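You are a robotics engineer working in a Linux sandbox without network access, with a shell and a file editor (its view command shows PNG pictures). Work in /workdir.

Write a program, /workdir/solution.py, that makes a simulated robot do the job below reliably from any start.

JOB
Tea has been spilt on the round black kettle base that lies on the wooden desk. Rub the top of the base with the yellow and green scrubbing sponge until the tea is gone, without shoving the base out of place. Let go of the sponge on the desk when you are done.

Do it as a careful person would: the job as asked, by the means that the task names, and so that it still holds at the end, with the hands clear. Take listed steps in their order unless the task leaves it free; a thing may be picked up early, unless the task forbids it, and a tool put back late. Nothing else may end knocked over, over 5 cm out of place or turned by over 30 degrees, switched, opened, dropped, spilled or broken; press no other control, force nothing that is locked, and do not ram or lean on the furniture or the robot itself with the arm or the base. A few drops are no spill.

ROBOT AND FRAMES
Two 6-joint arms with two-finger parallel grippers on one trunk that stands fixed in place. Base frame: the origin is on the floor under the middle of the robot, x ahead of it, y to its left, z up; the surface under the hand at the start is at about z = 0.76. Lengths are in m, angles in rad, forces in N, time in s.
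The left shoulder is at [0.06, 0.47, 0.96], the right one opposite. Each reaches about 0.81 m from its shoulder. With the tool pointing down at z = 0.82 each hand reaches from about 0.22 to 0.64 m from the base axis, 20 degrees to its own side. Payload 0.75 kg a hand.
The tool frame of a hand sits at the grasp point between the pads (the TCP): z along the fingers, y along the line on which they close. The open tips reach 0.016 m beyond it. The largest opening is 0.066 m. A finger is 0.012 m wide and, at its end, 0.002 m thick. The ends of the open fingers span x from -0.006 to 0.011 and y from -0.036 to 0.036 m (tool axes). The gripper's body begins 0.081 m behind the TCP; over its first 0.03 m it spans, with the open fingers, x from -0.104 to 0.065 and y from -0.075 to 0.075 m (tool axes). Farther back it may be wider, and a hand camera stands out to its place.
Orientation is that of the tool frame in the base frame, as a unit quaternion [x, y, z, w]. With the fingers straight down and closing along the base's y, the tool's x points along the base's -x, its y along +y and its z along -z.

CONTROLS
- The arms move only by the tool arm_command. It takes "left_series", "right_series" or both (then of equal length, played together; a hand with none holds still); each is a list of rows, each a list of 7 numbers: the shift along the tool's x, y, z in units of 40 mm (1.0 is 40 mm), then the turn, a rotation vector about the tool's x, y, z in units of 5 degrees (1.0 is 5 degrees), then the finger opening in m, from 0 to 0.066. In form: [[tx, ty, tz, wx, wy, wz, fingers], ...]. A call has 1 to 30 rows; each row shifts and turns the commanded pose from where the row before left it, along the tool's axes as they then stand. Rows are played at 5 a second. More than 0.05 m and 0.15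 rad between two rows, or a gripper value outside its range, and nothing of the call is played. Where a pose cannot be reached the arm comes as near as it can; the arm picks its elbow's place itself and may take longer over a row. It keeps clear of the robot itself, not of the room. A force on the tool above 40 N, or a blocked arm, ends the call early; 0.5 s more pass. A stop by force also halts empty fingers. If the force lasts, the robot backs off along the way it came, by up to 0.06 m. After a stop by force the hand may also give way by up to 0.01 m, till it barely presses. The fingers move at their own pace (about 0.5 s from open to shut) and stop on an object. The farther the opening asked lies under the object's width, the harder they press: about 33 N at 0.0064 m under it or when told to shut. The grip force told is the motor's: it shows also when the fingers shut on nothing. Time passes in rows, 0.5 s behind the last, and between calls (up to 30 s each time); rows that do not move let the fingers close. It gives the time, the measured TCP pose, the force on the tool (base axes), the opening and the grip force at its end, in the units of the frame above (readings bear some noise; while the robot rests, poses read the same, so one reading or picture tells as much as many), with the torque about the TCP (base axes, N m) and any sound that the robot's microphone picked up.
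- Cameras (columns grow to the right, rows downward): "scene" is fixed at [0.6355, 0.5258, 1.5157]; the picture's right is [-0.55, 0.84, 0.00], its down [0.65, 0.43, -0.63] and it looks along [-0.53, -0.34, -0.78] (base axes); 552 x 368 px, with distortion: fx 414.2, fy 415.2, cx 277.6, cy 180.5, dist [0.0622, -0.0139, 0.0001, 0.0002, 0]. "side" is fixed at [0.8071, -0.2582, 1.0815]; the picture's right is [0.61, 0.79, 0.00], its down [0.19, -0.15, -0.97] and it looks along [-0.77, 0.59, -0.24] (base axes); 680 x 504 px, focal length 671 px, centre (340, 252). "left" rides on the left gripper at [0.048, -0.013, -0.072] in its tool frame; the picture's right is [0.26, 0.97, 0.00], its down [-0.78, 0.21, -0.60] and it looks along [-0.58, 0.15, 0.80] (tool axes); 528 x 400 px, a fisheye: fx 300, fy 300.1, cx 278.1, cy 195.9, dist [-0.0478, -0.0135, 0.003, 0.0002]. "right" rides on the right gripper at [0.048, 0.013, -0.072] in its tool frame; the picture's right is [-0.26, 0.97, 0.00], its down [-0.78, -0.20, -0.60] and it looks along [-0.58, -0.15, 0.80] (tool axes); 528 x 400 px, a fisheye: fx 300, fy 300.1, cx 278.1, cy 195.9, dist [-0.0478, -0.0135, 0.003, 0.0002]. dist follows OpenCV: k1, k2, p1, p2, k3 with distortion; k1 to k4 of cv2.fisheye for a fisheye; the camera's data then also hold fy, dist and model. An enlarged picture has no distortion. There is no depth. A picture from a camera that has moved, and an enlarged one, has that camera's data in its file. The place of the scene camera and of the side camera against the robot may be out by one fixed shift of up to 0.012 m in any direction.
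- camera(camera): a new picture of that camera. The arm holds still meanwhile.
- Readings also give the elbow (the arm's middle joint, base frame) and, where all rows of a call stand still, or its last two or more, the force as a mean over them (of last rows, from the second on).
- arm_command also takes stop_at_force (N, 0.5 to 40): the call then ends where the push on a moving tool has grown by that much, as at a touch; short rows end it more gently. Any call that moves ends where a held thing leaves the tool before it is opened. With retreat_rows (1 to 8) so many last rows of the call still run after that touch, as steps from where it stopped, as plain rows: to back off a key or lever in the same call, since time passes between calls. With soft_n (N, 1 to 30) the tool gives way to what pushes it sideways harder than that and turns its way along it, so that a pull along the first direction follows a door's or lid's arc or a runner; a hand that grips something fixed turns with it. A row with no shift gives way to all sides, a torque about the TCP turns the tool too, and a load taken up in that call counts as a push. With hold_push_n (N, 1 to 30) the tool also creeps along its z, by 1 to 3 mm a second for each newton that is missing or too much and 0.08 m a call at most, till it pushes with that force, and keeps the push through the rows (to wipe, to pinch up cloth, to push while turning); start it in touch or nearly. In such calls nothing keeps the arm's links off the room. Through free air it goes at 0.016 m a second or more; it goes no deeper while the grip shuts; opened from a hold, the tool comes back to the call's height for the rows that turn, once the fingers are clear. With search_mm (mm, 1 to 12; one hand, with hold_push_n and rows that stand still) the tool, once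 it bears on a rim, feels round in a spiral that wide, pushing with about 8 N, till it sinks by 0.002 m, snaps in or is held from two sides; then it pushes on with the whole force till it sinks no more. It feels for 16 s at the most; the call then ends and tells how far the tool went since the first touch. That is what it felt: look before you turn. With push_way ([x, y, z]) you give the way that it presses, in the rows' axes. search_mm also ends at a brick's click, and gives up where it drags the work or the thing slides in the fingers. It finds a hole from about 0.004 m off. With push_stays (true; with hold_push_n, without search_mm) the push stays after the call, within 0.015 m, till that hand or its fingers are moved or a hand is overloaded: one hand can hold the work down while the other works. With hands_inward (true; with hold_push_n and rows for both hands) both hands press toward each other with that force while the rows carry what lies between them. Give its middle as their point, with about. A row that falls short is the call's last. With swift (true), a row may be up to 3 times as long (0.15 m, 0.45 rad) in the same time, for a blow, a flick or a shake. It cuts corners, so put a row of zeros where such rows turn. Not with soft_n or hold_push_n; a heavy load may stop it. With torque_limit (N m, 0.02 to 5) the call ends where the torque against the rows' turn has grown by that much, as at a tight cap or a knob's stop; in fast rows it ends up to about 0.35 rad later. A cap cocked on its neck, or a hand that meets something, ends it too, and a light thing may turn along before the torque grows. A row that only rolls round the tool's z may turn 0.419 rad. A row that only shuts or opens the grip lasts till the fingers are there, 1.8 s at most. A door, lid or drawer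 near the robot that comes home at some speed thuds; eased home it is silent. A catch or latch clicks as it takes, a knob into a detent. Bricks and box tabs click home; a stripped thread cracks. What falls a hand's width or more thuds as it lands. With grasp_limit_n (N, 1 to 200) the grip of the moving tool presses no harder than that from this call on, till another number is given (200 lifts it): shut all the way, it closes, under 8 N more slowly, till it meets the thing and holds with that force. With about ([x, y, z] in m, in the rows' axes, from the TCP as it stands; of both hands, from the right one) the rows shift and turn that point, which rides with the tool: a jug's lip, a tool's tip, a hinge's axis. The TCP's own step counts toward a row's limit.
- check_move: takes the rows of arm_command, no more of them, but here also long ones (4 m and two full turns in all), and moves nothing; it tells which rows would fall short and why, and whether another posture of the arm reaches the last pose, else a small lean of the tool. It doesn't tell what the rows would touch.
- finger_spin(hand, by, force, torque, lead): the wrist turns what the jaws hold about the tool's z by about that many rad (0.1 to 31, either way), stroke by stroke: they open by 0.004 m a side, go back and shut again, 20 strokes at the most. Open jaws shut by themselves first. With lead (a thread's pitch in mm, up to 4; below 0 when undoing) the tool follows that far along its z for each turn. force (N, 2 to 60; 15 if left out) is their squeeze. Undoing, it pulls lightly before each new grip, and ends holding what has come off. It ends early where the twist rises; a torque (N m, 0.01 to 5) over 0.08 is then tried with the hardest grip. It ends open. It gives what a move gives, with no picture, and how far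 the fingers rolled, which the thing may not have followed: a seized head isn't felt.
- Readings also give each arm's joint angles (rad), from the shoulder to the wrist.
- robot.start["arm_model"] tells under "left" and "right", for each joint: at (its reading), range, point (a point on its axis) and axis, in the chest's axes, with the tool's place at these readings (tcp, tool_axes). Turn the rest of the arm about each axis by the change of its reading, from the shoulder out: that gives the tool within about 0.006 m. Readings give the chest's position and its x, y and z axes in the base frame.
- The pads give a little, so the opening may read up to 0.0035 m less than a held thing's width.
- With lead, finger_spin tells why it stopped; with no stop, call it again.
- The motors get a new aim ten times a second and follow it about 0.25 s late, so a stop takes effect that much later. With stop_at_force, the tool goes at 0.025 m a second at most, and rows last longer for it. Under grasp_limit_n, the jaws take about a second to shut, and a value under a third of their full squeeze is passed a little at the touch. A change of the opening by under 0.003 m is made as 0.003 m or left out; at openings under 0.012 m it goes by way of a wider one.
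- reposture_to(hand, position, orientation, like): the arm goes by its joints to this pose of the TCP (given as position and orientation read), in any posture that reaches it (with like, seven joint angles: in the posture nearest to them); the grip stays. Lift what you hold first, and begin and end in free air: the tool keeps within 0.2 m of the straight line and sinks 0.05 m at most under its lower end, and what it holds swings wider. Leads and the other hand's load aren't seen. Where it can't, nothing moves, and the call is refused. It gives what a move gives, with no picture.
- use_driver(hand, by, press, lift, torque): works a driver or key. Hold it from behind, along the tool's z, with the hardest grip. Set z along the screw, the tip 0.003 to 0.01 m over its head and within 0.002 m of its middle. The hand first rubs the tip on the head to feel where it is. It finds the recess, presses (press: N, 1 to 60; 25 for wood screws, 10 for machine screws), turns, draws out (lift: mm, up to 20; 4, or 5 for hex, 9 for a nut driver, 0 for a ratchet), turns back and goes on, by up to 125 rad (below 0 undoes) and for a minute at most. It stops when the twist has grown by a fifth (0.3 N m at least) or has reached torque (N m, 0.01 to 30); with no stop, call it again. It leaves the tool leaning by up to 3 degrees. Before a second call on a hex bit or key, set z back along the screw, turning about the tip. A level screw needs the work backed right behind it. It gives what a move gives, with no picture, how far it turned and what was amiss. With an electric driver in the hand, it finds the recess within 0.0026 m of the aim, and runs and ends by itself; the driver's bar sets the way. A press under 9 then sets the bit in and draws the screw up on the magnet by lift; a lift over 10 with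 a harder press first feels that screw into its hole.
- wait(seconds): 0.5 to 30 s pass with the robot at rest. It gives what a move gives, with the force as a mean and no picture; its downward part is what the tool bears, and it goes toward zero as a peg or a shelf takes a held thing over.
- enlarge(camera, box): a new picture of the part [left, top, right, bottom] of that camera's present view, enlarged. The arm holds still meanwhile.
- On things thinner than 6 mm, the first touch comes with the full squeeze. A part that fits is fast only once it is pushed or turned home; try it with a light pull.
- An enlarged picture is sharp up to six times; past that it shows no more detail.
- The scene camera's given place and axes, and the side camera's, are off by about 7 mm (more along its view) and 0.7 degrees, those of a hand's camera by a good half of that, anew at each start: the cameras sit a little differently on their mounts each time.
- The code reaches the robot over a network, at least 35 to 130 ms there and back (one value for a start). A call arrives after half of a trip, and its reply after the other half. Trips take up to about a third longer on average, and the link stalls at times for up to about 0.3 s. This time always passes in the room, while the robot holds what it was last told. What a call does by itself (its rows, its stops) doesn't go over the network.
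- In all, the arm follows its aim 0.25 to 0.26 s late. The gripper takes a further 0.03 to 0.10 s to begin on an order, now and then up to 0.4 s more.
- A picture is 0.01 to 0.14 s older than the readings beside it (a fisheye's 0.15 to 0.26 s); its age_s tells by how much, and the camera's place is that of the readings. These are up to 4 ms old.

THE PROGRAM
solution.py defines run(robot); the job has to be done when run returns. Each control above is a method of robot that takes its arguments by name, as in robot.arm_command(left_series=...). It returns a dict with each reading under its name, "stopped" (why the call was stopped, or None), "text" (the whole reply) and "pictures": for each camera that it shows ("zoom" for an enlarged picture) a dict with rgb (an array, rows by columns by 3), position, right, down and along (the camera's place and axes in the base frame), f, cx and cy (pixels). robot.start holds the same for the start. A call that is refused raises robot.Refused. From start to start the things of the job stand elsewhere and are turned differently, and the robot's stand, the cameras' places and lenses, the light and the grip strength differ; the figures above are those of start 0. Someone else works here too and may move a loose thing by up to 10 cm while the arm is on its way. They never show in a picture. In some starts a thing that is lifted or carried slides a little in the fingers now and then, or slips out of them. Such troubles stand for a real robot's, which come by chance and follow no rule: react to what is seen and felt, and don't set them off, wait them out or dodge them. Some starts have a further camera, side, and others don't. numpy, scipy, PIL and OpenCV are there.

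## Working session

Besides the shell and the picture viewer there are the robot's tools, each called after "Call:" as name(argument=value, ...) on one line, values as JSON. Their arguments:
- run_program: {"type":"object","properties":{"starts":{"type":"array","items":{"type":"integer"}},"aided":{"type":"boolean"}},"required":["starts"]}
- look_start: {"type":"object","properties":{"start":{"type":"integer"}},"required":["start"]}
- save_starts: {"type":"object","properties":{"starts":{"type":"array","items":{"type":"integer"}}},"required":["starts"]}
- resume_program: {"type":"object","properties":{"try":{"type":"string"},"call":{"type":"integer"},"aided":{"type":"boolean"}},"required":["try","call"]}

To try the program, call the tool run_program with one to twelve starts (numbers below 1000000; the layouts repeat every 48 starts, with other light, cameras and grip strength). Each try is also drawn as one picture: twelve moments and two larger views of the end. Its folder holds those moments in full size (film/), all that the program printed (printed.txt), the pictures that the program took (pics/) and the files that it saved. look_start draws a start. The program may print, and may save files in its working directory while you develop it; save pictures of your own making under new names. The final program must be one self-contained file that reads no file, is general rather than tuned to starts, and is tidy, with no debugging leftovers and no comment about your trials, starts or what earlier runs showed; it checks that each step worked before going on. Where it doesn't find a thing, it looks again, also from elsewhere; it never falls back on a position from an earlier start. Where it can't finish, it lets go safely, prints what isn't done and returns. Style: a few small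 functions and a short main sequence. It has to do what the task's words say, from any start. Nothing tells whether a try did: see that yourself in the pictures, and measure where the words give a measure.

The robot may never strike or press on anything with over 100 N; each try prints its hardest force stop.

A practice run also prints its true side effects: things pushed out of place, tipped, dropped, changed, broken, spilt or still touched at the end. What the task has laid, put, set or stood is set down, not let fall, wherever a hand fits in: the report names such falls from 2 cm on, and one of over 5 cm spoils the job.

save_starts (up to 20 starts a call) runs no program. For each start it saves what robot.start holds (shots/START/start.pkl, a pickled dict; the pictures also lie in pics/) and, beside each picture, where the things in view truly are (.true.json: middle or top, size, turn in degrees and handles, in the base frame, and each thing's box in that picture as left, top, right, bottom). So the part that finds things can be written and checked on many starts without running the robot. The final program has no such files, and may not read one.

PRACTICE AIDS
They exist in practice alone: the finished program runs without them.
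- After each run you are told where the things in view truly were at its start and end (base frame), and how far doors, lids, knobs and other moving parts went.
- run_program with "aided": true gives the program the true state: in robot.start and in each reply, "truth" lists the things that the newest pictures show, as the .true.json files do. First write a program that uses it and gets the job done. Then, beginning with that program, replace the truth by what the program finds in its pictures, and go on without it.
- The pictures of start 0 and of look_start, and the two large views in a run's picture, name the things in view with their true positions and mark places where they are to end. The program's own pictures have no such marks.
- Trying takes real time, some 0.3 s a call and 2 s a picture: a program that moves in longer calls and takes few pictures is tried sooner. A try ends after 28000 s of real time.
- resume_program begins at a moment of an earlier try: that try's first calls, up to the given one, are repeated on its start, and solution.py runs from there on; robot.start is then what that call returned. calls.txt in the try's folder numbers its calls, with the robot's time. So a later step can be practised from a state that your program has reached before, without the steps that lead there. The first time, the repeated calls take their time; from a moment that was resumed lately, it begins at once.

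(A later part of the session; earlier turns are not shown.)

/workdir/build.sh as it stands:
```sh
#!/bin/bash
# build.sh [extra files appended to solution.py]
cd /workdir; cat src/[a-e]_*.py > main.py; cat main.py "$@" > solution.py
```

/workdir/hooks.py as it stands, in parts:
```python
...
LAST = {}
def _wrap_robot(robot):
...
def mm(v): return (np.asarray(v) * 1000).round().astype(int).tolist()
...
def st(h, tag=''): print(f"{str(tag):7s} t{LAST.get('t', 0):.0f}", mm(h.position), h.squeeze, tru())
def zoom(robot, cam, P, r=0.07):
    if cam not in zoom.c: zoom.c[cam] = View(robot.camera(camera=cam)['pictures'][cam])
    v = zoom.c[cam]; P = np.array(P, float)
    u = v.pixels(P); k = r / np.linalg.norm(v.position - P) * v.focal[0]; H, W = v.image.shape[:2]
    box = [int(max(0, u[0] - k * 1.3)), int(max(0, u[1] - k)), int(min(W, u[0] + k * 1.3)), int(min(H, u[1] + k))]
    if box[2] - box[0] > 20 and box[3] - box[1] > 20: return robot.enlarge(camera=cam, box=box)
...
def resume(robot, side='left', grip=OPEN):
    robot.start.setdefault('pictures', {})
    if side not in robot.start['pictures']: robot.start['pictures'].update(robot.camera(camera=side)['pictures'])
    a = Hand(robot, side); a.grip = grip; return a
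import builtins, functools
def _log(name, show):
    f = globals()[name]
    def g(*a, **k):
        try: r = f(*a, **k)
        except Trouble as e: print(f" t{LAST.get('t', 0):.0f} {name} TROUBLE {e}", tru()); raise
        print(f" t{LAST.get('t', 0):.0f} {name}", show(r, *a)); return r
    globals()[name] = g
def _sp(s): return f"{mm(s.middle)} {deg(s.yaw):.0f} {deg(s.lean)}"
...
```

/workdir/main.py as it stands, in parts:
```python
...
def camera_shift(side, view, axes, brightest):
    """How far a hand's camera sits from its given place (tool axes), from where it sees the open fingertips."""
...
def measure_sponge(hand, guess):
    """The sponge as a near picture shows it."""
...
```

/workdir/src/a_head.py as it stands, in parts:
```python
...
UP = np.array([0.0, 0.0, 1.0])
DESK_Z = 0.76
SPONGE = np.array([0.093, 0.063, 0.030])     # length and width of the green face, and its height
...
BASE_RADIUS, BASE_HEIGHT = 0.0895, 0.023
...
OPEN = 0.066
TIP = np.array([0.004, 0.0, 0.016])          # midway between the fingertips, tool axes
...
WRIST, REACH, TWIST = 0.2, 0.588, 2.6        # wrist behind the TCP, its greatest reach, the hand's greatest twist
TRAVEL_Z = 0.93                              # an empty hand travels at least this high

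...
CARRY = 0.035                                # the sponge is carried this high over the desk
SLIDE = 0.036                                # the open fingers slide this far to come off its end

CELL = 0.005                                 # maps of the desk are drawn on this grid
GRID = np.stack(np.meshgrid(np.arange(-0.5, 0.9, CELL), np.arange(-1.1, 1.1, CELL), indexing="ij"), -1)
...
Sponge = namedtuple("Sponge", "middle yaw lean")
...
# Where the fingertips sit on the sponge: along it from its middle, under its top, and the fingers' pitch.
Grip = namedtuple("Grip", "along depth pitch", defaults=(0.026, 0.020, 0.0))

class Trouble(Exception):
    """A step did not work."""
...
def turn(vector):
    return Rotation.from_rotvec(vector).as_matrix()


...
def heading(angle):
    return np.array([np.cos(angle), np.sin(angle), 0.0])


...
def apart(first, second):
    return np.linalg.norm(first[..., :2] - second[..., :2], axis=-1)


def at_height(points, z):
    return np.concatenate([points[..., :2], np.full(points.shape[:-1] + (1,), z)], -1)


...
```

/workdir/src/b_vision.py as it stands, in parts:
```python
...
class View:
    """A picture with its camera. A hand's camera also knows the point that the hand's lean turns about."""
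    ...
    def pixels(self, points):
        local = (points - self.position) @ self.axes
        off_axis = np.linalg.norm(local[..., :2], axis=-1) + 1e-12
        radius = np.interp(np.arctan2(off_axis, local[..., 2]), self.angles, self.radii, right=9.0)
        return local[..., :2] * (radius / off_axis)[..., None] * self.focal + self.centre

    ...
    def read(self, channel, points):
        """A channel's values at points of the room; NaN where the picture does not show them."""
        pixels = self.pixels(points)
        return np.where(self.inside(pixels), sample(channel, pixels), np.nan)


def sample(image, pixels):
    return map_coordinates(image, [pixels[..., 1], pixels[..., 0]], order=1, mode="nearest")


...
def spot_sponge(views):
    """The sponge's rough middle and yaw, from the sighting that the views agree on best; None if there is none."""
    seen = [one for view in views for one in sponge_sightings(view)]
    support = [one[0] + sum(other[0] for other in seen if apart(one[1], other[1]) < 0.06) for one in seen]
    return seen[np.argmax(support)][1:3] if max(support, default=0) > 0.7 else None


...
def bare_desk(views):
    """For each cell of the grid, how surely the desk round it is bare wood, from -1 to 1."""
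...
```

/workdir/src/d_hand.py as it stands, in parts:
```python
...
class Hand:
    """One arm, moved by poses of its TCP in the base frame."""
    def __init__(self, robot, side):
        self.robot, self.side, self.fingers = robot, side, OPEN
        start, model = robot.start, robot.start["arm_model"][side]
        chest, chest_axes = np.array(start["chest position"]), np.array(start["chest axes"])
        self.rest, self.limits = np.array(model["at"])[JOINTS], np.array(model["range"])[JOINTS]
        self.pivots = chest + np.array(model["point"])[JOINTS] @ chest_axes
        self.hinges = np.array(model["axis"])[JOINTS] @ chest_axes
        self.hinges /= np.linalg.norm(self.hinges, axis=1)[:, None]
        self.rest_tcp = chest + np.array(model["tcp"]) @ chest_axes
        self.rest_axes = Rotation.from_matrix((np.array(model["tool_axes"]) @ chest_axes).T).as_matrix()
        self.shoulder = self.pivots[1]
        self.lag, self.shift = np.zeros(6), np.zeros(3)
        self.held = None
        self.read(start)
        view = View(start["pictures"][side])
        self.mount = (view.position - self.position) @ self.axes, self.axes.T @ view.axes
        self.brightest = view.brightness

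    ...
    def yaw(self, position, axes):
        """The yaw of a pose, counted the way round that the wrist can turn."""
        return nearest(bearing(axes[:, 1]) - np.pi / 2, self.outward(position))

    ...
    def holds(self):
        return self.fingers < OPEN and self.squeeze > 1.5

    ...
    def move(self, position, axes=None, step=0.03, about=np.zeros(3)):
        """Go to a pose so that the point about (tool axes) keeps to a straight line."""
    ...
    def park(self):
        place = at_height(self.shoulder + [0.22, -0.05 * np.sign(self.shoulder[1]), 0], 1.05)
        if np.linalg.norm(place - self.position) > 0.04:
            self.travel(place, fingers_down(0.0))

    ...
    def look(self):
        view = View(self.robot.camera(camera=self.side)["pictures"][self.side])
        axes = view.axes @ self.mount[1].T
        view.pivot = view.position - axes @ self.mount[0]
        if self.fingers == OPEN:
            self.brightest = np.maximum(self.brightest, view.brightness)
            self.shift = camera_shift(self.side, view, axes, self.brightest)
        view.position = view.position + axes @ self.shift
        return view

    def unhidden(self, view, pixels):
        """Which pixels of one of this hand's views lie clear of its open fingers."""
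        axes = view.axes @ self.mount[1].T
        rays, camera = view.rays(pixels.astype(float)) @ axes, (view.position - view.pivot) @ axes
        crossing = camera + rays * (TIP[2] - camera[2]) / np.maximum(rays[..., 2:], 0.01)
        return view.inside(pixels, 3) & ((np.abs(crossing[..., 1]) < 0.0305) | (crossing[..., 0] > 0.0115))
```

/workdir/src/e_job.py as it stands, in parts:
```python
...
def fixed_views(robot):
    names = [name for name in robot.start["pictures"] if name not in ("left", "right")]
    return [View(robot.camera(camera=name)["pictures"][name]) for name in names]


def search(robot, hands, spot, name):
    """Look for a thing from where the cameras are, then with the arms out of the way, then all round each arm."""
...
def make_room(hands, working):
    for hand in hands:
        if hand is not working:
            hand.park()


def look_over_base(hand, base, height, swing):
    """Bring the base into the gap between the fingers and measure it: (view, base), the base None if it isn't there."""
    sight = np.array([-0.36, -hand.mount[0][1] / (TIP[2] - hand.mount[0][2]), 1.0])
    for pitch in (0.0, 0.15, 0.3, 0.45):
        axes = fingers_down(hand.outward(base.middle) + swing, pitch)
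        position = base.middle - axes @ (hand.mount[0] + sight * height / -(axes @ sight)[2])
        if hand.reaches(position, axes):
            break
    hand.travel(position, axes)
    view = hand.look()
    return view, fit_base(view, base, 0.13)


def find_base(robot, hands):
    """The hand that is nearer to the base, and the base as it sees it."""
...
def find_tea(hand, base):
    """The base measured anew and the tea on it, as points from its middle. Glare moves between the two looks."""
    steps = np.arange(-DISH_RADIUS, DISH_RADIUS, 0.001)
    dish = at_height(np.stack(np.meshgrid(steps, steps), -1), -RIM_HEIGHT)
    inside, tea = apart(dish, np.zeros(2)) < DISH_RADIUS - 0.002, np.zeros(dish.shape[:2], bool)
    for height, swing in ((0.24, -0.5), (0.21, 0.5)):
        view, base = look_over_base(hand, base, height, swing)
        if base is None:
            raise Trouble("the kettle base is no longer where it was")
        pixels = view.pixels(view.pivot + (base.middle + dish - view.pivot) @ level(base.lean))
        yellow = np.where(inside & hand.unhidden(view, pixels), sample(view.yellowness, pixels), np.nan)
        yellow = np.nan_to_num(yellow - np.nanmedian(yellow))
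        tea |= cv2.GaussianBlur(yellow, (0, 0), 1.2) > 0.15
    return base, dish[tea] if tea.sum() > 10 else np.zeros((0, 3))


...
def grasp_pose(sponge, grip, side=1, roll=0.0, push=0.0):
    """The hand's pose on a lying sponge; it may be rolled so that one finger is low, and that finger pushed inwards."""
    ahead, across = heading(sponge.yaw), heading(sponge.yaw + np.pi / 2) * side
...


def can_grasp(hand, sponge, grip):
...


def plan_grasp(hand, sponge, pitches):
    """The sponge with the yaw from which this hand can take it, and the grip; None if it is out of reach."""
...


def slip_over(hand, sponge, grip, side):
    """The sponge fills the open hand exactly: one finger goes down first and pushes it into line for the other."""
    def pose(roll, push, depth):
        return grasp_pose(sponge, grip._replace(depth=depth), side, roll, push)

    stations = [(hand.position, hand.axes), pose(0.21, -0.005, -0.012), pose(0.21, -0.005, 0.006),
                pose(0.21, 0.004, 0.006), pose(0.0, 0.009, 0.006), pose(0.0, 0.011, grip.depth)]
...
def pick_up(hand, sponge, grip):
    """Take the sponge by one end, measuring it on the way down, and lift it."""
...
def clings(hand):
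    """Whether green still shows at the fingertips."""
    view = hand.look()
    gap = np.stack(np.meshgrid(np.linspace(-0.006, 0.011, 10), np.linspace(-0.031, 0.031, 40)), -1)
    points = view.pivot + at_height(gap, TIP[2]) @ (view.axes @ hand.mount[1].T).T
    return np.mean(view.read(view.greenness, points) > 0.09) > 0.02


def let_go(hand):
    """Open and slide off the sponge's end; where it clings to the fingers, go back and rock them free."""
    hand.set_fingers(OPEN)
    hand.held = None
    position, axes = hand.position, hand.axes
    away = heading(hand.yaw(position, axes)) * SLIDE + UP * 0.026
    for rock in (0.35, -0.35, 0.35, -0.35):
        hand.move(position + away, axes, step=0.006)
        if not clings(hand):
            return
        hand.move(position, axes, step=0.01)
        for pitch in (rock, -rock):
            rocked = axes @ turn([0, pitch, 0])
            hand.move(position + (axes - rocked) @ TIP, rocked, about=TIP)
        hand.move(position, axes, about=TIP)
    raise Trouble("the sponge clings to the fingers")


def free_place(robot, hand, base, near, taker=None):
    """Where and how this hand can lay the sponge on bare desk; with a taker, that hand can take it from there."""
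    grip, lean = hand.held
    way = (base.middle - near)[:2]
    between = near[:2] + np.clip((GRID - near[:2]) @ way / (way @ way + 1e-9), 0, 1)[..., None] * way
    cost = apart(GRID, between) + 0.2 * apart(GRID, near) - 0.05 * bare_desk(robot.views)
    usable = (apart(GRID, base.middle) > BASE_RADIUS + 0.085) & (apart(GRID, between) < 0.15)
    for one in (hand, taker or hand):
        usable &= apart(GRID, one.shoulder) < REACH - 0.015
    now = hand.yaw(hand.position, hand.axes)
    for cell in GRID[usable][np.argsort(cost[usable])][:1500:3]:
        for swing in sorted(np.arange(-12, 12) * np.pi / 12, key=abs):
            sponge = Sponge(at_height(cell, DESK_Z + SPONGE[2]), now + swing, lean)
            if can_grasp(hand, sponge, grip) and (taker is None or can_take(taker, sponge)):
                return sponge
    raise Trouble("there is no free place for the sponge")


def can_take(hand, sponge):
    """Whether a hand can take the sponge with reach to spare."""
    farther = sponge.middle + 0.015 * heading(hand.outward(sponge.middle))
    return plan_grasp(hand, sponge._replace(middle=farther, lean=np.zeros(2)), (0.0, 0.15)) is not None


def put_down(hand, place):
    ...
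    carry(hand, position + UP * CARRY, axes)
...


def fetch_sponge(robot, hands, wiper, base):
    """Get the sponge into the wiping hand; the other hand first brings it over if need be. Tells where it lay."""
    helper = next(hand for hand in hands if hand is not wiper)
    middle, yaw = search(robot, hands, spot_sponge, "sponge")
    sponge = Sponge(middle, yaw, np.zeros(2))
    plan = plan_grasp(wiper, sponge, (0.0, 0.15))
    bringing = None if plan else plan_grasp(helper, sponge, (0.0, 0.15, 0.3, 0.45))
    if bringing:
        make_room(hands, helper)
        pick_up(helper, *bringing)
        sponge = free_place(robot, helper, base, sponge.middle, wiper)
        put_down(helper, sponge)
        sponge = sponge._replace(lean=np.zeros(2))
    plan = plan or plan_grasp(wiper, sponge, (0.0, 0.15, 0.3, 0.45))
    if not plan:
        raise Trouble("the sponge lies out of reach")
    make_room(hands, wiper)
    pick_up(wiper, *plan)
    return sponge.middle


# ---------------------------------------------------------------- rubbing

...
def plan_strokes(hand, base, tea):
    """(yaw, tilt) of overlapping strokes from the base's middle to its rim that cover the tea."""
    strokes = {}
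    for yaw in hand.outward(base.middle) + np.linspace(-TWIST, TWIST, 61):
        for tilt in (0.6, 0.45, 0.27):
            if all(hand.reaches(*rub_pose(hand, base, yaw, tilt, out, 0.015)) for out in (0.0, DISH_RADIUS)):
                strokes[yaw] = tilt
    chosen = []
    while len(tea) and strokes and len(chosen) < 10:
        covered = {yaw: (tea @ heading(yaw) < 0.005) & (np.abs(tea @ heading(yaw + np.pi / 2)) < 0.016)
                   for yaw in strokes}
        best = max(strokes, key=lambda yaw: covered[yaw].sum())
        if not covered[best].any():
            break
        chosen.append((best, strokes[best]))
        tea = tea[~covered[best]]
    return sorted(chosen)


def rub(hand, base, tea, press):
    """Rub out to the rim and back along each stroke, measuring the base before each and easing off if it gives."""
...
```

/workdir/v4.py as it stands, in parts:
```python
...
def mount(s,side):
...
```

View /workdir/my/a.png

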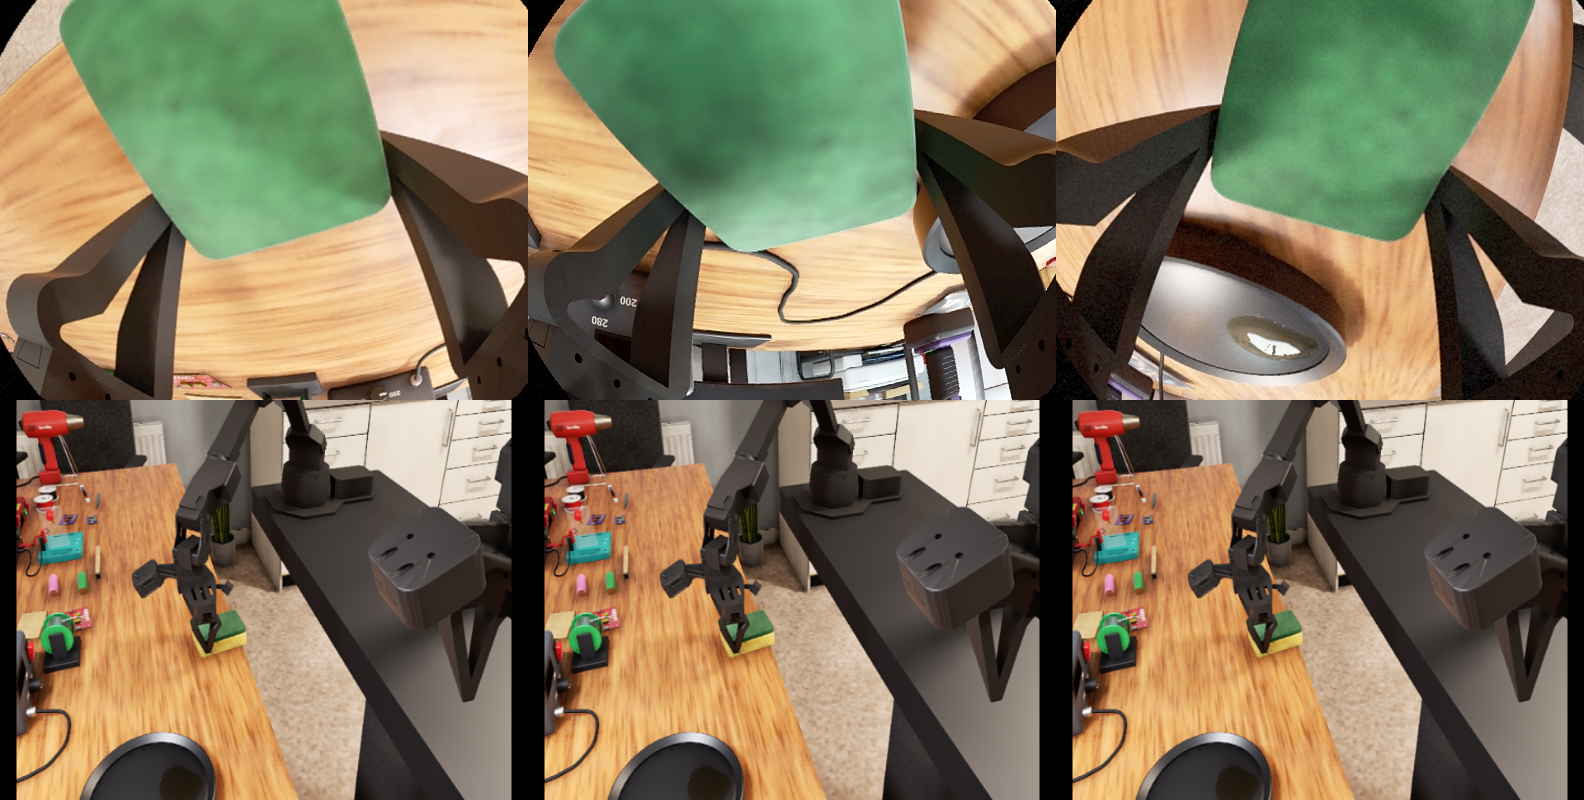

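```bash
cd /workdir && tail -n 8 runs/021_start22/calls.txt; grep age runs/021_start22/pics/026_right.json | sed 's/.*age_s/age_s/'; cat > x2.py <<'E'
def run(robot):
    robot = _wrap_robot(robot)
    a = resume(robot, 'right'); s = Sponge(np.array([0.385, -0.115, 0.79]), 0.1, np.zeros(2))
    for i in range(2):
        st(a); measure_sponge(a, s); a.read(robot.wait(seconds=0.5)); print(LAST['reply']['right_contact_force'], mm(a.shift))
    zoom(robot, 'side', s.middle, 0.07); zoom(robot, 'scene', s.middle, 0.07)
E
./build.sh hooks.py x2.py
```

```text
20 17.5 s arm_command
21 17.5 s camera
22 22.4 s arm_command
23 22.5 s camera
24 22.7 s camera
25 22.8 s enlarge
26 22.8 s camera
27 22.9 s enlarge
age_s": 0.207}
```

Call:
resume_program(try="021_start22", call=23, aided=true)

```text
start 22: the program ran to its end; ended at 25 s after 8 calls; force stops 0; side effects: sponge is still touched; picture: runs/022_start22/film.png
truly, at the start (base frame, m): sponge middle [0.387, -0.119, 0.776]; kettle base middle [0.54, 0.17, 0.771], turned -90.0 degrees
truly, at the end (base frame, m): sponge middle [0.383, -0.111, 0.776]; solder reel middle [0.662, -0.16, 0.796], turned -90.0 degrees; driver board middle [0.655, -0.26, 0.764], turned -82.0 degrees; soldering station heat dial middle [0.706, -0.066, 0.788], turned to 0.0 degrees (shut 0.0, open 180.0); soldering station power switch middle [0.71, -0.104, 0.819], turned to -12.0 degrees (shut -12.0, open 12.0); kettle base middle [0.54, 0.17, 0.771], turned -90.0 degrees; lithium cell middle [0.648, -0.381, 0.769], turned -85.0 degrees; soldering station middle [0.773, -0.06, 0.805], turned -90.0 degrees; plywood tag middle [0.745, -0.27, 0.762], turned -96.0 degrees; flux brush middle [0.615, -0.46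, 0.769], turned -90.0 degrees; iron cord middle [0.704, 0.177, 0.795]; lithium cell middle [0.71, -0.391, 0.769], turned -85.0 degrees; gooseneck holder middle [0.593, 0.439, 0.801], turned -90.0 degrees; needle-nose pliers middle [0.556, 0.548, 0.765], turned -140.0 degrees
truly, parts that move: soldering station heat dial turns from 0 (shut) to 180 (open) degrees: 0 at the start, 0 to 0 on the way, 0 at the end; soldering station power switch turns from -12 (shut) to 12 (open) degrees: -12 at the start, -12 to -12 on the way, -12 at the end; cordless drill trigger slides from 0 (shut) to 8 (open) mm: -0 at the start, -0 to -0 on the way, -0 at the end; drill chuck turns from 0 (shut) to 360 (open) degrees: -0 at the start, -0 to -0 on the way, -0 at the end
        t0 [417, -105, 786] 0.1 S[383, -112, 776, 792] B([540, 170], -90.0)
 t0 fit_sponge [390, -109, 774] 9 [1.0, 0.4] e0.45 n158 S[383, -112, 776, 792] B([540, 170], -90.0)
[-9.3, -11.3, 4.2] [-1, 0, 18]
        t24 [417, -104, 786] 0.0 S[383, -111, 776, 792] B([540, 170], -90.0)
 t24 fit_sponge [390, -109, 775] 9 [1.0, 0.3] e0.49 n158 S[383, -111, 776, 792] B([540, 170], -90.0)
[-8.5, -10.6, 3.5] [-1, 0, 18]
```

```bash
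cd /workdir/src && python3 - <<'E'
s=open('a_head.py').read()
s=s.replace("defaults=(0.026, 0.020, 0.0)","defaults=(0.026, 0.022, 0.0)")
s=s.replace("SLIDE = 0.036                                # the open fingers slide this far to come off its end\n",
"SLIDE = 0.04                                 # the open fingers slide this far to come off its end\nPRESS = 0.010                                # its edge is aimed this far under the surface that it rubs\nROUNDS = 8\n")
open('a_head.py','w').write(s)

s=open('d_hand.py').read()
s=s.replace('''        view = View(self.robot.camera(camera=self.side)["pictures"][self.side])
        axes = view.axes @ self.mount[1].T
        view.pivot = view.position - axes @ self.mount[0]
        if self.fingers == OPEN:
            self.brightest = np.maximum(self.brightest, view.brightness)
            self.shift = camera_shift(self.side, view, axes, self.brightest)
        view.position = view.position + axes @ self.shift
''','''        """A picture at rest. Those with the fingertips in free air also tell how the camera sits on its mount."""
        self.read(self.robot.wait(seconds=0.5))
        view = View(self.robot.camera(camera=self.side)["pictures"][self.side])
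        view.pivot = self.position
        if self.fingers == OPEN and self.position[2] > DESK_Z + 0.09:
            self.brightest = np.maximum(self.brightest, view.brightness)
            self.shift = camera_shift(self.side, view, self.axes, self.brightest)
        view.position = view.position + self.axes @ self.shift
''')
s=s.replace('''        axes = view.axes @ self.mount[1].T
        rays, camera = view.rays(pixels.astype(float)) @ axes, (view.position - view.pivot) @ axes
''','''        rays, camera = view.rays(pixels.astype(float)) @ self.axes, self.mount + self.shift
''').replace("Which pixels of one of this hand's views lie","Which pixels of this hand's latest view lie")
s=s.replace("self.mount = (view.position - self.position) @ self.axes, self.axes.T @ view.axes","self.mount = (view.position - self.position) @ self.axes")
open('d_hand.py','w').write(s)

s=open('e_job.py').read()
s=s.replace("hand.mount[0][1] / (TIP[2] - hand.mount[0][2])","hand.mount[1] / (TIP[2] - hand.mount[2])").replace("(hand.mount[0] + sight","(hand.mount + sight").replace("[-0.36,","[-0.41,")
s=s.replace("((0.24, -0.5), (0.21, 0.5))","((0.25, -0.5), (0.23, 0.5))")
s=s.replace('''        yellow = np.where(inside & hand.unhidden(view, pixels), sample(view.yellowness, pixels), np.nan)
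''','''        shown = inside & hand.unhidden(view, pixels) & (sample(view.greenness, pixels) < 0.15)
        yellow = np.where(shown, sample(view.yellowness, pixels), np.nan)
''')
s=s.replace('''    points = view.pivot + at_height(gap, TIP[2]) @ (view.axes @ hand.mount[1].T).T
    return np.mean(view.read(view.greenness, points) > 0.09) > 0.02''','''    return np.mean(view.read(view.greenness, hand.position + at_height(gap, TIP[2]) @ hand.axes.T) > 0.09) > 0.01''')
s=s.replace("np.linspace(-0.006, 0.011, 10)","np.linspace(-0.006, 0.013, 10)").replace("* SLIDE + UP * 0.026","* SLIDE + UP * 0.035")
s=s.replace('''    def pose(roll, push, depth):
        return grasp_pose(sponge, grip._replace(depth=depth), side, roll, push)
''','''    def pose(roll, push, depth):
        position, axes = grasp_pose(sponge, grip._replace(depth=depth), side, roll, push)
        return position, turn(UP * side * 6 * max(push, 0)) @ axes
''')
a=s.index("def free_place"); b=s.index("def can_take")
s=s[:a]+'''def free_place(robot, hand, base, home, taker=None):
    """Where and how this hand can lay the sponge on bare desk, keeping close to the line from its home to the base.

    With a taker, that hand can take it from there."""
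    grip, lean = hand.held
    way = (base.middle - home)[:2]
    between = home[:2] + np.clip((GRID - home[:2]) @ way / (way @ way + 1e-9), 0, 1)[..., None] * way
    bare = bare_desk([View(picture) for picture in robot.start["pictures"].values()] + fixed_views(robot))
    cost = apart(GRID, between) + 0.2 * apart(GRID, home) - 0.05 * bare
    usable = (apart(GRID, base.middle) > BASE_RADIUS + 0.085) & (apart(GRID, between) < 0.2)
    for one in (hand, taker or hand):
        usable &= apart(GRID, one.shoulder) < REACH - 0.015
    now = hand.yaw(hand.position, hand.axes)
    for cell in GRID[usable][np.argsort(cost[usable])][:1500:3]:
        for swing in sorted(np.arange(-12, 12) * np.pi / 12, key=abs):
            sponge = Sponge(at_height(cell, DESK_Z + SPONGE[2]), now + swing, lean)
            if can_grasp(hand, sponge, grip) and (taker is None or can_take(taker, sponge)):
                return sponge
    raise Trouble("there is no free place for the sponge")


'''+s[b:]
a=s.index("def fetch_sponge"); b=s.index("# ---------------------------------------------------------------- rubbing")
s=s[:a]+'''def fetch_sponge(robot, hands, wiper, base, sponge, home):
    """Get the sponge into the wiping hand; where that cannot reach it, the other hand first brings it over."""
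    helper = next(hand for hand in hands if hand is not wiper)
    plan = plan_grasp(wiper, sponge, (0.0, 0.15))
    bringing = None if plan else plan_grasp(helper, sponge, PITCHES)
    if bringing:
        make_room(hands, helper)
        pick_up(helper, *bringing)
        sponge = free_place(robot, helper, base, home, wiper)
        put_down(helper, sponge)
    plan = plan or plan_grasp(wiper, sponge._replace(lean=np.zeros(2)), PITCHES)
    if not plan:
        raise Trouble("the sponge lies out of reach")
    make_room(hands, wiper)
    pick_up(wiper, *plan)


'''+s[b:]
s=s.replace("for pitch in (0.0, 0.15, 0.3, 0.45):","for pitch in PITCHES:")
a=s.index("def run(robot)")
s=s[:a]+'''def clear_hands(robot, hands, base, home):
    """After a mishap: lay the sponge down if it is still held, and get the fingers free of it."""
    for hand in hands:
        for _ in range(3):
            try:
                if hand.holds():
                    hand.move(at_height(hand.position, max(hand.position[2], DESK_Z + 0.07)), step=0.01)
                    put_down(hand, free_place(robot, hand, base, home))
                elif hand.fingers < OPEN or hand.position[2] < DESK_Z + 0.05:
                    let_go(hand)
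                hand.park()
                break
            except (Trouble, robot.Refused) as trouble:
                print(f"While clearing the {hand.side} hand: {trouble}.")


def run(robot):
    hands = [Hand(robot, "left"), Hand(robot, "right")]
    base, home, rubs, laid_down = None, None, 0, True
    for round_ in range(ROUNDS + 1):
        try:
            wiper, base = find_base(robot, hands)
            base, tea = find_tea(wiper, base)
            if rubs and laid_down and not len(tea):
                wiper.park()
                print("The tea is gone and the sponge lies on the desk.")
                return
            if round_ < ROUNDS:
                sponge = search(robot, hands, spot_sponge, "sponge")
                home, laid_down = sponge.middle if home is None else home, False
                fetch_sponge(robot, hands, wiper, base, sponge, home)
                if len(tea) or not rubs:
                    base, rubs = rub(wiper, base, tea, PRESS + 0.002 * min(rubs, 2)), rubs + 1
                put_down(wiper, free_place(robot, wiper, base, home))
                laid_down = True
        except (Trouble, robot.Refused) as trouble:
            print(f"Beginning again: {trouble}.")
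            clear_hands(robot, hands, base, home)
    clear_hands(robot, hands, base, home)
    print("Not done: the base is not seen to be clean" + ("." if laid_down else ", nor the sponge to lie on the desk."))
'''
s=s.replace('''    chosen = []
''','''    chosen = []
    if not len(tea):
        tea = np.array([heading(angle) for angle in np.linspace(0, 2 * np.pi, 24)]) * 0.04
''')
s=s.replace("strokes from the base's middle to its rim that cover the tea.","strokes from the base's middle to its rim, over the tea or else all round.")
open('e_job.py','w').write(s)
s=open('a_head.py').read()
s=s.replace("TRAVEL_Z = 0.93 ","PITCHES = (0.0, 0.15, 0.3, 0.45)             # pitching the fingers outwards adds to the reach\nTRAVEL_Z = 0.93 ")
open('a_head.py','w').write(s)
s=open('b_vision.py').read()
s=s.replace('''    """The sponge's rough middle and yaw, from the sighting that the views agree on best; None if there is none."""''','''    """Roughly where the sponge lies, from the sighting that the views agree on best; None if there is none."""''')
s=s.replace("return seen[np.argmax(support)][1:3] if max(support, default=0) > 0.7 else None","return Sponge(*seen[np.argmax(support)][1:3], np.zeros(2)) if max(support, default=0) > 0.7 else None")
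open('b_vision.py','w').write(s)
E
cd .. && python3 - <<'E'
s=open('hooks.py').read()
s=s.replace("import builtins, functools\n",'''import builtins, functools
_LOG = open('log.txt', 'w'); SUM = []
def print(*a):
    builtins.print(*a, file=_LOG, flush=True)
    t = ' '.join(map(str, a))
    if not t.startswith(' ') or ('STOP' in t and 'row 2 (' not in t) or 'REACH' in t or 'clings True' in t: builtins.print(f"[{LAST.get('t', 0):.0f}]", t[:170])
    elif 'find_tea' in t or 'pick_up' in t and 'TROUBLE' not in t: builtins.print(t.split(' S[')[0].split(' SNone')[0])
''')
open('hooks.py','w').write(s)
E
./build.sh hooks.py && python3 -c "import solution"; rm -f log.txt
```

```text
(no output)
```

Call:
run_program(starts=[22,46,0,8,11,33], aided=true)

```text
start 22: the program ran to its end; ended at 377 s after 348 calls; force stops 0; side effects: none; picture: runs/023_start22/film.png
truly, at the start (base frame, m): sponge middle [0.387, -0.119, 0.776]; kettle base middle [0.54, 0.17, 0.771], turned -90.0 degrees
truly, at the end (base frame, m): sponge middle [0.44, 0.011, 0.776]; gooseneck holder middle [0.593, 0.439, 0.801], turned -90.0 degrees; needle-nose pliers middle [0.556, 0.548, 0.765], turned -140.0 degrees; flux brush middle [0.615, -0.46, 0.769], turned -90.0 degrees
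truly, parts that move: soldering station heat dial turns from 0 (shut) to 180 (open) degrees: 0 at the start, 0 to 0 on the way, 0 at the end; soldering station power switch turns from -12 (shut) to 12 (open) degrees: -12 at the start, -12 to -12 on the way, -12 at the end; cordless drill trigger slides from 0 (shut) to 8 (open) mm: -0 at the start, -0 to -0 on the way, -0 at the end; drill chuck turns from 0 (shut) to 360 (open) degrees: -0 at the start, -0 to -0 on the way, -0 at the end; test cradle clamp turns from 0 (shut) to 105 (open) degrees: 105 at the start, 105 to 105 on the way, 105 at the end
 t14 find_tea 2508 [-42, -1, -6]
 t37 pick_up right [30, 19, 0] 6.8 shift[5, 0, 1]
[39] Beginning again: the right arm stopped: stopped in row 2 (right hand): the held thing left the tool; the commanded pose is now the measured one.
 t68 find_tea 2503 [-42, -1, -6]
 t91 pick_up right [28, 23, 0] 7.7 shift[5, 0, 1]
 t138 pick_up left [21, 15, 0] 6.0 shift[1, 0, -1]
[197]  t197 clings True S[451, 43, 786, 812] B([540, 180], -94.0)
 t221 find_tea 256 [-13, -54, -6]
[240] Beginning again: the sponge does not lie as it did.
 t262 find_tea 301 [-10, -44, -6]
[280] Beginning again: the sponge does not lie as it did.
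 t302 find_tea 281 [-13, -47, -6]
[304] Beginning again: the sponge lies out of reach.
 t320 find_tea 208 [-13, -51, -6]
[323] Beginning again: the sponge lies out of reach.
 t338 find_tea 265 [-8, -50, -6]
[341] Beginning again: the sponge lies out of reach.
 t356 find_tea 236 [-15, -45, -6]
[359] Beginning again: the sponge lies out of reach.
 t374 find_tea 237 [-18, -41, -6]
[377] Not done: the base is not seen to be clean, nor the sponge to lie on the desk.

start 46: the program ran to its end; ended at 113 s after 81 calls; force stops 0; side effects: none; picture: runs/023_start46/film.png
truly, at the start (base frame, m): sponge middle [0.43, 0.795, 0.776]
truly, at the end (base frame, m): sponge middle [0.451, 0.821, 0.776]
truly, parts that move: soldering station heat dial turns from 0 (shut) to 180 (open) degrees: 0 at the start, 0 to 0 on the way, 0 at the end; soldering station power switch turns from -12 (shut) to 12 (open) degrees: -12 at the start, -12 to -12 on the way, -12 at the end; cordless drill trigger slides from 0 (shut) to 8 (open) mm: -0 at the start, -0 to -0 on the way, -0 at the end; test cradle clamp turns from 0 (shut) to 105 (open) degrees: 105 at the start, 105 to 105 on the way, 105 at the end; cell charger test button slides from 0 (shut) to 3 (open) mm: -0 at the start, -0 to -0 on the way, -0 at the end; charger front sprung contact slides from 0 (shut) to 7 (open) mm: -0 at the start, -0 to -0 on the way, -0 at the end; drill chuck turns from 0 (shut) to 360 (open) degrees: -0 at the start, -0 to -0 on the way, -0 at the end; small monitor power switch turns from -12 (shut) to 12 (open) degrees: -12 at the start, -12 to -12 on the way, -12 at the end
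 t18 find_tea 2643 [-1, -42, -6]
 t43 pick_up left [28, 23, 0] 6.9 shift[-1, -1, 6]
 t107 find_tea 0 0
[112] The tea is gone and the sponge lies on the desk.

start 0: the program ran to its end; ended at 102 s after 79 calls; force stops 0; side effects: none; picture: runs/023_start0/film.png
truly, at the start (base frame, m): sponge middle [0.297, 0.082, 0.776]; driver board middle [0.505, 0.09, 0.764], turned -82.0 degrees; lithium cell middle [0.498, -0.031, 0.769], turned -85.0 degrees; flux brush middle [0.465, -0.11, 0.769], turned -90.0 degrees; solder reel middle [0.512, 0.19, 0.796], turned -90.0 degrees; lithium cell middle [0.561, -0.041, 0.769], turned -85.0 degrees; test cradle clamp middle [0.55, -0.143, 0.847], turned to 105.0 degrees (shut 0.0, open 105.0); kettle base middle [0.39, 0.52, 0.771], turned -90.0 degrees; soldering station power switch middle [0.56, 0.246, 0.819], turned to -12.0 degrees (shut -12.0, open 12.0); plywood tag middle [0.595, 0.08, 0.762], turned -96.0 degrees; soldering station heat dial middle [0.556, 0.284, 0.788], turned to 0.0 degrees (shut 0.0, open 180.0); iron cord middle [0.554, 0.527, 0.795]; soldering station middle [0.624, 0.29, 0.805], turned -90.0 degrees; test cradle middle [0.555, -0.21, 0.776], turned -90.0 degrees; black test lead middle [0.612, -0.149, 0.775]
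truly, at the end (base frame, m): sponge middle [0.308, 0.093, 0.776]; kettle base middle [0.39, 0.52, 0.771], turned -90.0 degrees; tweezers middle [0.47, -0.485, 0.763], turned -2.0 degrees; sensor board middle [0.485, -0.36, 0.764], turned -85.0 degrees; iron cord middle [0.554, 0.527, 0.795]; spliced lead middle [0.51, -0.55, 0.764], turned -80.0 degrees; blinker board middle [0.55, -0.38, 0.764], turned -102.0 degrees; soldering station power switch middle [0.56, 0.246, 0.819], turned to -12.0 degrees (shut -12.0, open 12.0); soldering station heat dial middle [0.556, 0.284, 0.788], turned to 0.0 degrees (shut 0.0, open 180.0); solder reel middle [0.512, 0.19, 0.796], turned -90.0 degrees; test cradle clamp middle [0.55, -0.143, 0.847], turned to 105.0 degrees (shut 0.0, open 105.0); wire reel middle [0.62, -0.48, 0.774], turned -90.0 degrees; heat gun middle [0.575, -0.685, 0.857], turned -90.0 degrees; soldering station middle [0.624, 0.29, 0.805], turned -90.0 degrees
truly, parts that move: test cradle clamp turns from 0 (shut) to 105 (open) degrees: 105 at the start, 105 to 105 on the way, 105 at the end; soldering station power switch turns from -12 (shut) to 12 (open) degrees: -12 at the start, -12 to -12 on the way, -12 at the end; soldering station heat dial turns from 0 (shut) to 180 (open) degrees: 0 at the start, 0 to 0 on the way, 0 at the end; heat gun trigger slides from 0 (shut) to 8 (open) mm: -0 at the start, -0 to -0 on the way, -0 at the end; cordless drill trigger slides from 0 (shut) to 8 (open) mm: -0 at the start, -0 to -0 on the way, -0 at the end
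 t15 find_tea 2561 [-41, -1, -6]
 t38 pick_up left [30, 18, 0] 6.5 shift[-1, 3, -2]
 t100 find_tea 0 0
[102] The tea is gone and the sponge lies on the desk.

start 8: the program ran to its end; ended at 212 s after 159 calls; force stops 0; side effects: none; picture: runs/023_start8/film.png
truly, at the start (base frame, m): sponge middle [0.285, -0.2, 0.776]; kettle base middle [0.44, 0.17, 0.771], turned -90.0 degrees; solder reel middle [0.562, -0.16, 0.796], turned -90.0 degrees; driver board middle [0.555, -0.26, 0.764], turned -82.0 degrees; soldering station power switch middle [0.61, -0.104, 0.819], turned to -12.0 degrees (shut -12.0, open 12.0); iron cord middle [0.604, 0.177, 0.795]; lithium cell middle [0.548, -0.381, 0.769], turned -85.0 degrees; soldering station heat dial middle [0.606, -0.066, 0.788], turned to 0.0 degrees (shut 0.0, open 180.0); flux brush middle [0.515, -0.46, 0.769], turned -90.0 degrees; plywood tag middle [0.645, -0.27, 0.762], turned -96.0 degrees; lithium cell middle [0.61, -0.391, 0.769], turned -85.0 degrees; soldering station middle [0.673, -0.06, 0.805], turned -90.0 degrees; test cradle clamp middle [0.6, -0.493, 0.847], turned to 105.0 degrees (shut 0.0, open 105.0); gooseneck holder middle [0.493, 0.439, 0.801], turned -90.0 degrees; parts bag middle [0.635, 0.34, 0.77], turned -75.0 degrees
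truly, at the end (base frame, m): sponge middle [0.363, -0.015, 0.776]; gooseneck holder middle [0.493, 0.439, 0.801], turned -90.0 degrees; soldering iron middle [0.591, 0.513, 0.869], turned -6.0 degrees; needle-nose pliers middle [0.456, 0.548, 0.765], turned -140.0 degrees; flux brush middle [0.515, -0.46, 0.769], turned -90.0 degrees; test cradle clamp middle [0.6, -0.493, 0.847], turned to 105.0 degrees (shut 0.0, open 105.0); lithium cell middle [0.548, -0.381, 0.769], turned -85.0 degrees; usb stick middle [0.534, 0.499, 0.764], turned 110.0 degrees; kettle base middle [0.44, 0.17, 0.771], turned -90.0 degrees; driver board middle [0.555, -0.26, 0.764], turned -82.0 degrees; lithium cell middle [0.61, -0.391, 0.769], turned -85.0 degrees; small measuring cup middle [0.625, 0.465, 0.785], turned -90.0 degrees
truly, parts that move: soldering station power switch turns from -12 (shut) to 12 (open) degrees: -12 at the start, -12 to -12 on the way, -12 at the end; soldering station heat dial turns from 0 (shut) to 180 (open) degrees: 0 at the start, 0 to 0 on the way, 0 at the end; test cradle clamp turns from 0 (shut) to 105 (open) degrees: 105 at the start, 105 to 105 on the way, 105 at the end; cordless drill trigger slides from 0 (shut) to 8 (open) mm: -0 at the start, -0 to -0 on the way, -0 at the end
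 t14 find_tea 2612 [-41, 1, -6]
 t39 pick_up right [32, 19, 0] 5.9 shift[2, -4, 3]
[75]    STOP stopped in row 4 (left hand): the held thing left the tool; the commanded pose is now the measured one
[78]    STOP stopped in row 4 (left hand): the held thing left the tool; the commanded pose is now the measured one
[78] Beginning again: the left arm stopped: stopped in row 4 (left hand): the held thing left the tool; the commanded pose is now the measured one.
 t109 find_tea 2599 [-41, 1, -6]
[132]    STOP stopped in row 4 (left hand): the held thing left the tool; the commanded pose is now the measured one
 t135 pick_up left [26, 19, 0] 7.0 shift[4, 2, 0]
 t209 find_tea 0 0
[211] The tea is gone and the sponge lies on the desk.

start 11: the program ran to its end; ended at 695 s after 573 calls; force stops 0; side effects: sponge tipped; picture: runs/023_start11/film.png
truly, at the start (base frame, m): sponge middle [0.373, -0.135, 0.776]; kettle base middle [0.39, 0.07, 0.771], turned -90.0 degrees; iron cord middle [0.554, 0.077, 0.795]; soldering station power switch middle [0.56, -0.204, 0.819], turned to -12.0 degrees (shut -12.0, open 12.0); solder reel middle [0.512, -0.26, 0.796], turned -90.0 degrees; parts bag middle [0.585, 0.24, 0.77], turned -75.0 degrees; soldering station heat dial middle [0.556, -0.166, 0.788], turned to 0.0 degrees (shut 0.0, open 180.0); gooseneck holder middle [0.443, 0.339, 0.801], turned -90.0 degrees; soldering iron middle [0.541, 0.413, 0.869], turned -6.0 degrees; driver board middle [0.505, -0.36, 0.764], turned -82.0 degrees; soldering station middle [0.623, -0.16, 0.805], turned -90.0 degrees; cordless drill trigger middle [0.69, 0.307, 0.935], slid to -0.0 (shut 0.0, open 0.008); cordless drill middle [0.69, 0.284, 0.885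], turned 180.0 degrees; usb stick middle [0.484, 0.399, 0.764], turned 110.0 degrees; small measuring cup middle [0.575, 0.365, 0.785], turned -90.0 degrees; plywood tag middle [0.595, -0.37, 0.762], turned -96.0 degrees
truly, at the end (base frame, m): sponge middle [0.293, -0.061, 0.793]; needle-nose pliers middle [0.406, 0.448, 0.765], turned -140.0 degrees; soldering iron middle [0.541, 0.413, 0.869], turned -6.0 degrees; gooseneck holder middle [0.443, 0.339, 0.801], turned -90.0 degrees; usb stick middle [0.484, 0.399, 0.764], turned 110.0 degrees; lithium cell middle [0.498, -0.481, 0.769], turned -85.0 degrees; flux brush middle [0.465, -0.56, 0.769], turned -90.0 degrees; driver board middle [0.505, -0.36, 0.764], turned -82.0 degrees; test cradle clamp middle [0.55, -0.593, 0.847], turned to 105.0 degrees (shut 0.0, open 105.0); solder reel middle [0.512, -0.26, 0.796], turned -90.0 degrees; iron stand middle [0.553, 0.468, 0.826], turned -90.0 degrees; lithium cell middle [0.56, -0.491, 0.769], turned -85.0 degrees; small measuring cup middle [0.575, 0.365, 0.785], turned -90.0 degrees; grey tool tub middle [0.662, 0.525, 0.988], turned -90.0 degrees; soldering station power switch middle [0.56, -0.204, 0.819], turned to -12.0 degrees (shut -12.0, open 12.0); small top drawer middle [0.654, 0.525, 0.903], slid to 0.0 (shut 0.0, open 0.085)
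truly, parts that move: soldering station power switch turns from -12 (shut) to 12 (open) degrees: -12 at the start, -12 to -12 on the way, -12 at the end; soldering station heat dial turns from 0 (shut) to 180 (open) degrees: 0 at the start, 0 to 0 on the way, 0 at the end; cordless drill trigger slides from 0 (shut) to 8 (open) mm: -0 at the start, -0 to -0 on the way, -0 at the end; drill chuck turns from 0 (shut) to 360 (open) degrees: -0 at the start, -0 to -0 on the way, -0 at the end; test cradle clamp turns from 0 (shut) to 105 (open) degrees: 105 at the start, 105 to 105 on the way, 105 at the end; small top drawer slides from 0 (shut) to 85 (open) mm: 0 at the start, 0 to 0 on the way, 0 at the end; small middle drawer slides from 0 (shut) to 85 (open) mm: 0 at the start, 0 to 0 on the way, 0 at the end; filament dryer hook latch turns from 0 (shut) to 70 (open) degrees: 0 at the start, 0 to 0 on the way, 0 at the end
 t15 find_tea 2379 [-40, 1, -6]
 t38 pick_up right [32, 21, 0] 6.4 shift[2, -5, 3]
 t75 pick_up left [24, 16, 0] 6.0 shift[-7, -2, 4]
[125]  t125 clings True S[317, -44, 786, 813] B([394, 79], -93.0)
[135]  t135 clings True S[319, -42, 797, 834] B([394, 79], -93.0)
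[145]  t145 clings True S[295, -65, 793, 825] B([394, 79], -93.0)
[155]  t155 clings True S[295, -65, 793, 825] B([394, 79], -93.0)
[162] Beginning again: the sponge clings to the fingers.
[167]  t167 clings True S[295, -65, 793, 825] B([394, 79], -93.0)
[177]  t177 clings True S[295, -65, 793, 825] B([394, 79], -93.0)
[188]  t188 clings True S[296, -65, 793, 825] B([394, 79], -93.0)
[198]  t198 clings True S[295, -63, 793, 825] B([394, 79], -93.0)
[205] While clearing the left hand: the sponge clings to the fingers.
[210]  t210 clings True S[295, -63, 793, 825] B([394, 79], -93.0)
[220]  t220 clings True S[295, -63, 793, 825] B([394, 79], -93.0)
[231]  t231 clings True S[295, -63, 793, 825] B([394, 79], -93.0)
[241]  t241 clings True S[295, -63, 793, 825] B([394, 79], -93.0)
[248] While clearing the left hand: the sponge clings to the fingers.
[253]  t253 clings True S[296, -63, 793, 825] B([394, 79], -93.0)
[263]  t263 clings True S[294, -63, 793, 825] B([394, 79], -93.0)
[273]  t273 clings True S[294, -63, 793, 825] B([394, 79], -93.0)
[284]  t284 clings True S[294, -63, 793, 825] B([394, 79], -93.0)
[290] While clearing the left hand: the sponge clings to the fingers.
 t305 find_tea 54 [-18, -3, -6]
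[348] Beginning again: the sponge is nowhere to be seen.
 t360 find_tea 46 [-16, -19, -6]
[403] Beginning again: the sponge is nowhere to be seen.
 t416 find_tea 38 [-9, -11, -6]
[458] Beginning again: the sponge is nowhere to be seen.
 t471 find_tea 49 [-18, -1, -6]
[514] Beginning again: the sponge is nowhere to be seen.
 t526 find_tea 42 [-22, -15, -6]
[569] Beginning again: the sponge is nowhere to be seen.
 t582 find_tea 49 [-24, -26, -6]
[624] Beginning again: the sponge is nowhere to be seen.
 t637 find_tea 58 [-17, -17, -6]
[679] Beginning again: the sponge is nowhere to be seen.
 t692 find_tea 53 [-16, -22, -6]
[695] Not done: the base is not seen to be clean, nor the sponge to lie on the desk.

start 33: the program ran to its end; ended at 505 s after 375 calls; force stops 1, the hardest at 40 N; side effects: none; picture: runs/023_start33/film.png
truly, at the start (base frame, m): sponge middle [0.454, -0.169, 0.776]; solder reel middle [0.562, -0.16, 0.796], turned -90.0 degrees; soldering station power switch middle [0.61, -0.104, 0.819], turned to -12.0 degrees (shut -12.0, open 12.0); driver board middle [0.555, -0.26, 0.764], turned -82.0 degrees; kettle base middle [0.44, 0.17, 0.771], turned -90.0 degrees; soldering station heat dial middle [0.606, -0.066, 0.788], turned to 0.0 degrees (shut 0.0, open 180.0); lithium cell middle [0.548, -0.381, 0.769], turned -85.0 degrees; plywood tag middle [0.645, -0.27, 0.762], turned -96.0 degrees; soldering station middle [0.673, -0.06, 0.805], turned -90.0 degrees; iron cord middle [0.604, 0.177, 0.795]; flux brush middle [0.515, -0.46, 0.769], turned -90.0 degrees; lithium cell middle [0.61, -0.391, 0.769], turned -85.0 degrees; test cradle clamp middle [0.6, -0.493, 0.847], turned to 105.0 degrees (shut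 0.0, open 105.0); gooseneck holder middle [0.493, 0.439, 0.801], turned -90.0 degrees
truly, at the end (base frame, m): sponge middle [0.408, 0.016, 0.776]; gooseneck holder middle [0.493, 0.439, 0.801], turned -90.0 degrees; needle-nose pliers middle [0.456, 0.548, 0.765], turned -140.0 degrees; soldering iron middle [0.591, 0.513, 0.869], turned -6.0 degrees; flux brush middle [0.515, -0.46, 0.769], turned -90.0 degrees; usb stick middle [0.534, 0.499, 0.764], turned 110.0 degrees; test cradle clamp middle [0.6, -0.493, 0.847], turned to 105.0 degrees (shut 0.0, open 105.0); lithium cell middle [0.548, -0.381, 0.769], turned -85.0 degrees; kettle base middle [0.447, 0.194, 0.771], turned -77.0 degrees; needle-nose pliers middle [0.658, 0.635, 1.026], turned -88.0 degrees; driver board middle [0.555, -0.26, 0.764], turned -82.0 degrees; lithium cell middle [0.61, -0.391, 0.769], turned -85.0 degrees; small measuring cup middle [0.625, 0.465, 0.785], turned -90.0 degrees; iron stand middle [0.603, 0.568, 0.826], turned -90.0 degrees
truly, parts that move: soldering station power switch turns from -12 (shut) to 12 (open) degrees: -12 at the start, -12 to -12 on the way, -12 at the end; soldering station heat dial turns from 0 (shut) to 180 (open) degrees: 0 at the start, 0 to 0 on the way, 0 at the end; test cradle clamp turns from 0 (shut) to 105 (open) degrees: 105 at the start, 105 to 105 on the way, 105 at the end; cell charger test button slides from 0 (shut) to 3 (open) mm: -0 at the start, -0 to -0 on the way, -0 at the end; cordless drill trigger slides from 0 (shut) to 8 (open) mm: -0 at the start, -0 to -0 on the way, -0 at the end
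 t15 find_tea 2575 [-41, -1, -6]
[40]    STOP stopped in row 4 (right hand): the held thing left the tool; the commanded pose is now the measured one
 t43 pick_up right [26, 21, 0] 6.6 shift[-2, -2, -6]
[81] Beginning again: the fingers did not get round the sponge.
 t107 find_tea 2554 [-41, 0, -6]
[130] Beginning again: the fingers did not get round the sponge.
 t157 find_tea 2590 [-41, -1, -6]
[178]    STOP stopped in row 1 (right hand): the held thing left the tool; the commanded pose is now the measured one
 t181 pick_up right [31, 21, 0] 7.0 shift[-3, 0, -6]
[216]    STOP stopped in row 3 (left hand): the held thing left the tool; the commanded pose is now the measured one
 t219 pick_up left [26, 16, 0] 5.7 shift[-2, -3, 6]
[288]  t288 clings True S[417, 19, 776, 792] B([440, 170], -90.0)
[298]  t298 clings True S[427, 29, 785, 808] B([440, 170], -90.0)
[309]  t309 clings True S[434, 35, 785, 810] B([440, 170], -90.0)
[319]  t319 clings True S[440, 30, 782, 806] B([440, 170], -90.0)
[326] Beginning again: the sponge clings to the fingers.
[331]  t331 clings True S[436, 31, 776, 792] B([440, 170], -90.0)
[341]  t341 clings True S[443, 34, 783, 808] B([440, 170], -90.0)
[352]  t352 clings True S[461, 56, 794, 827] B([446, 189], -80.0)
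[362]  t362 clings True S[455, 54, 779, 798] B([446, 189], -80.0)
[368] While clearing the left hand: the sponge clings to the fingers.
[373]  t373 clings True S[466, 60, 788, 815] B([446, 193], -78.0)
[383]  t383 clings True S[460, 56, 776, 792] B([446, 193], -78.0)
[393]  t393 clings True S[461, 56, 776, 793] B([446, 193], -78.0)
[397]    STOP stopped in row 4 (left hand): the force on the tool passed its limit at 40 N (the readings are from after the 
[397] While clearing the left hand: the left arm stopped: stopped in row 4 (left hand): the force on the tool passed its limit at 40 N (the readings are from after the stop); t
[402]  t402 clings True S[469, 58, 784, 808] B([446, 193], -78.0)
[412]  t412 clings True S[467, 58, 781, 803] B([447, 193], -78.0)
[422]  t422 clings True S[472, 59, 784, 809] B([447, 193], -78.0)
[433]  t433 clings True S[470, 60, 781, 803] B([447, 194], -77.0)
[439] While clearing the left hand: the sponge clings to the fingers.
 t454 find_tea 0 0
[475]    STOP stopped in row 4 (left hand): the held thing left the tool; the commanded pose is now the measured one
 t477 pick_up left [29, 15, 0] 4.9 shift[-2, -2, 6]
 t502 find_tea 0 0
[505] The tea is gone and the sponge lies on the desk.
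```

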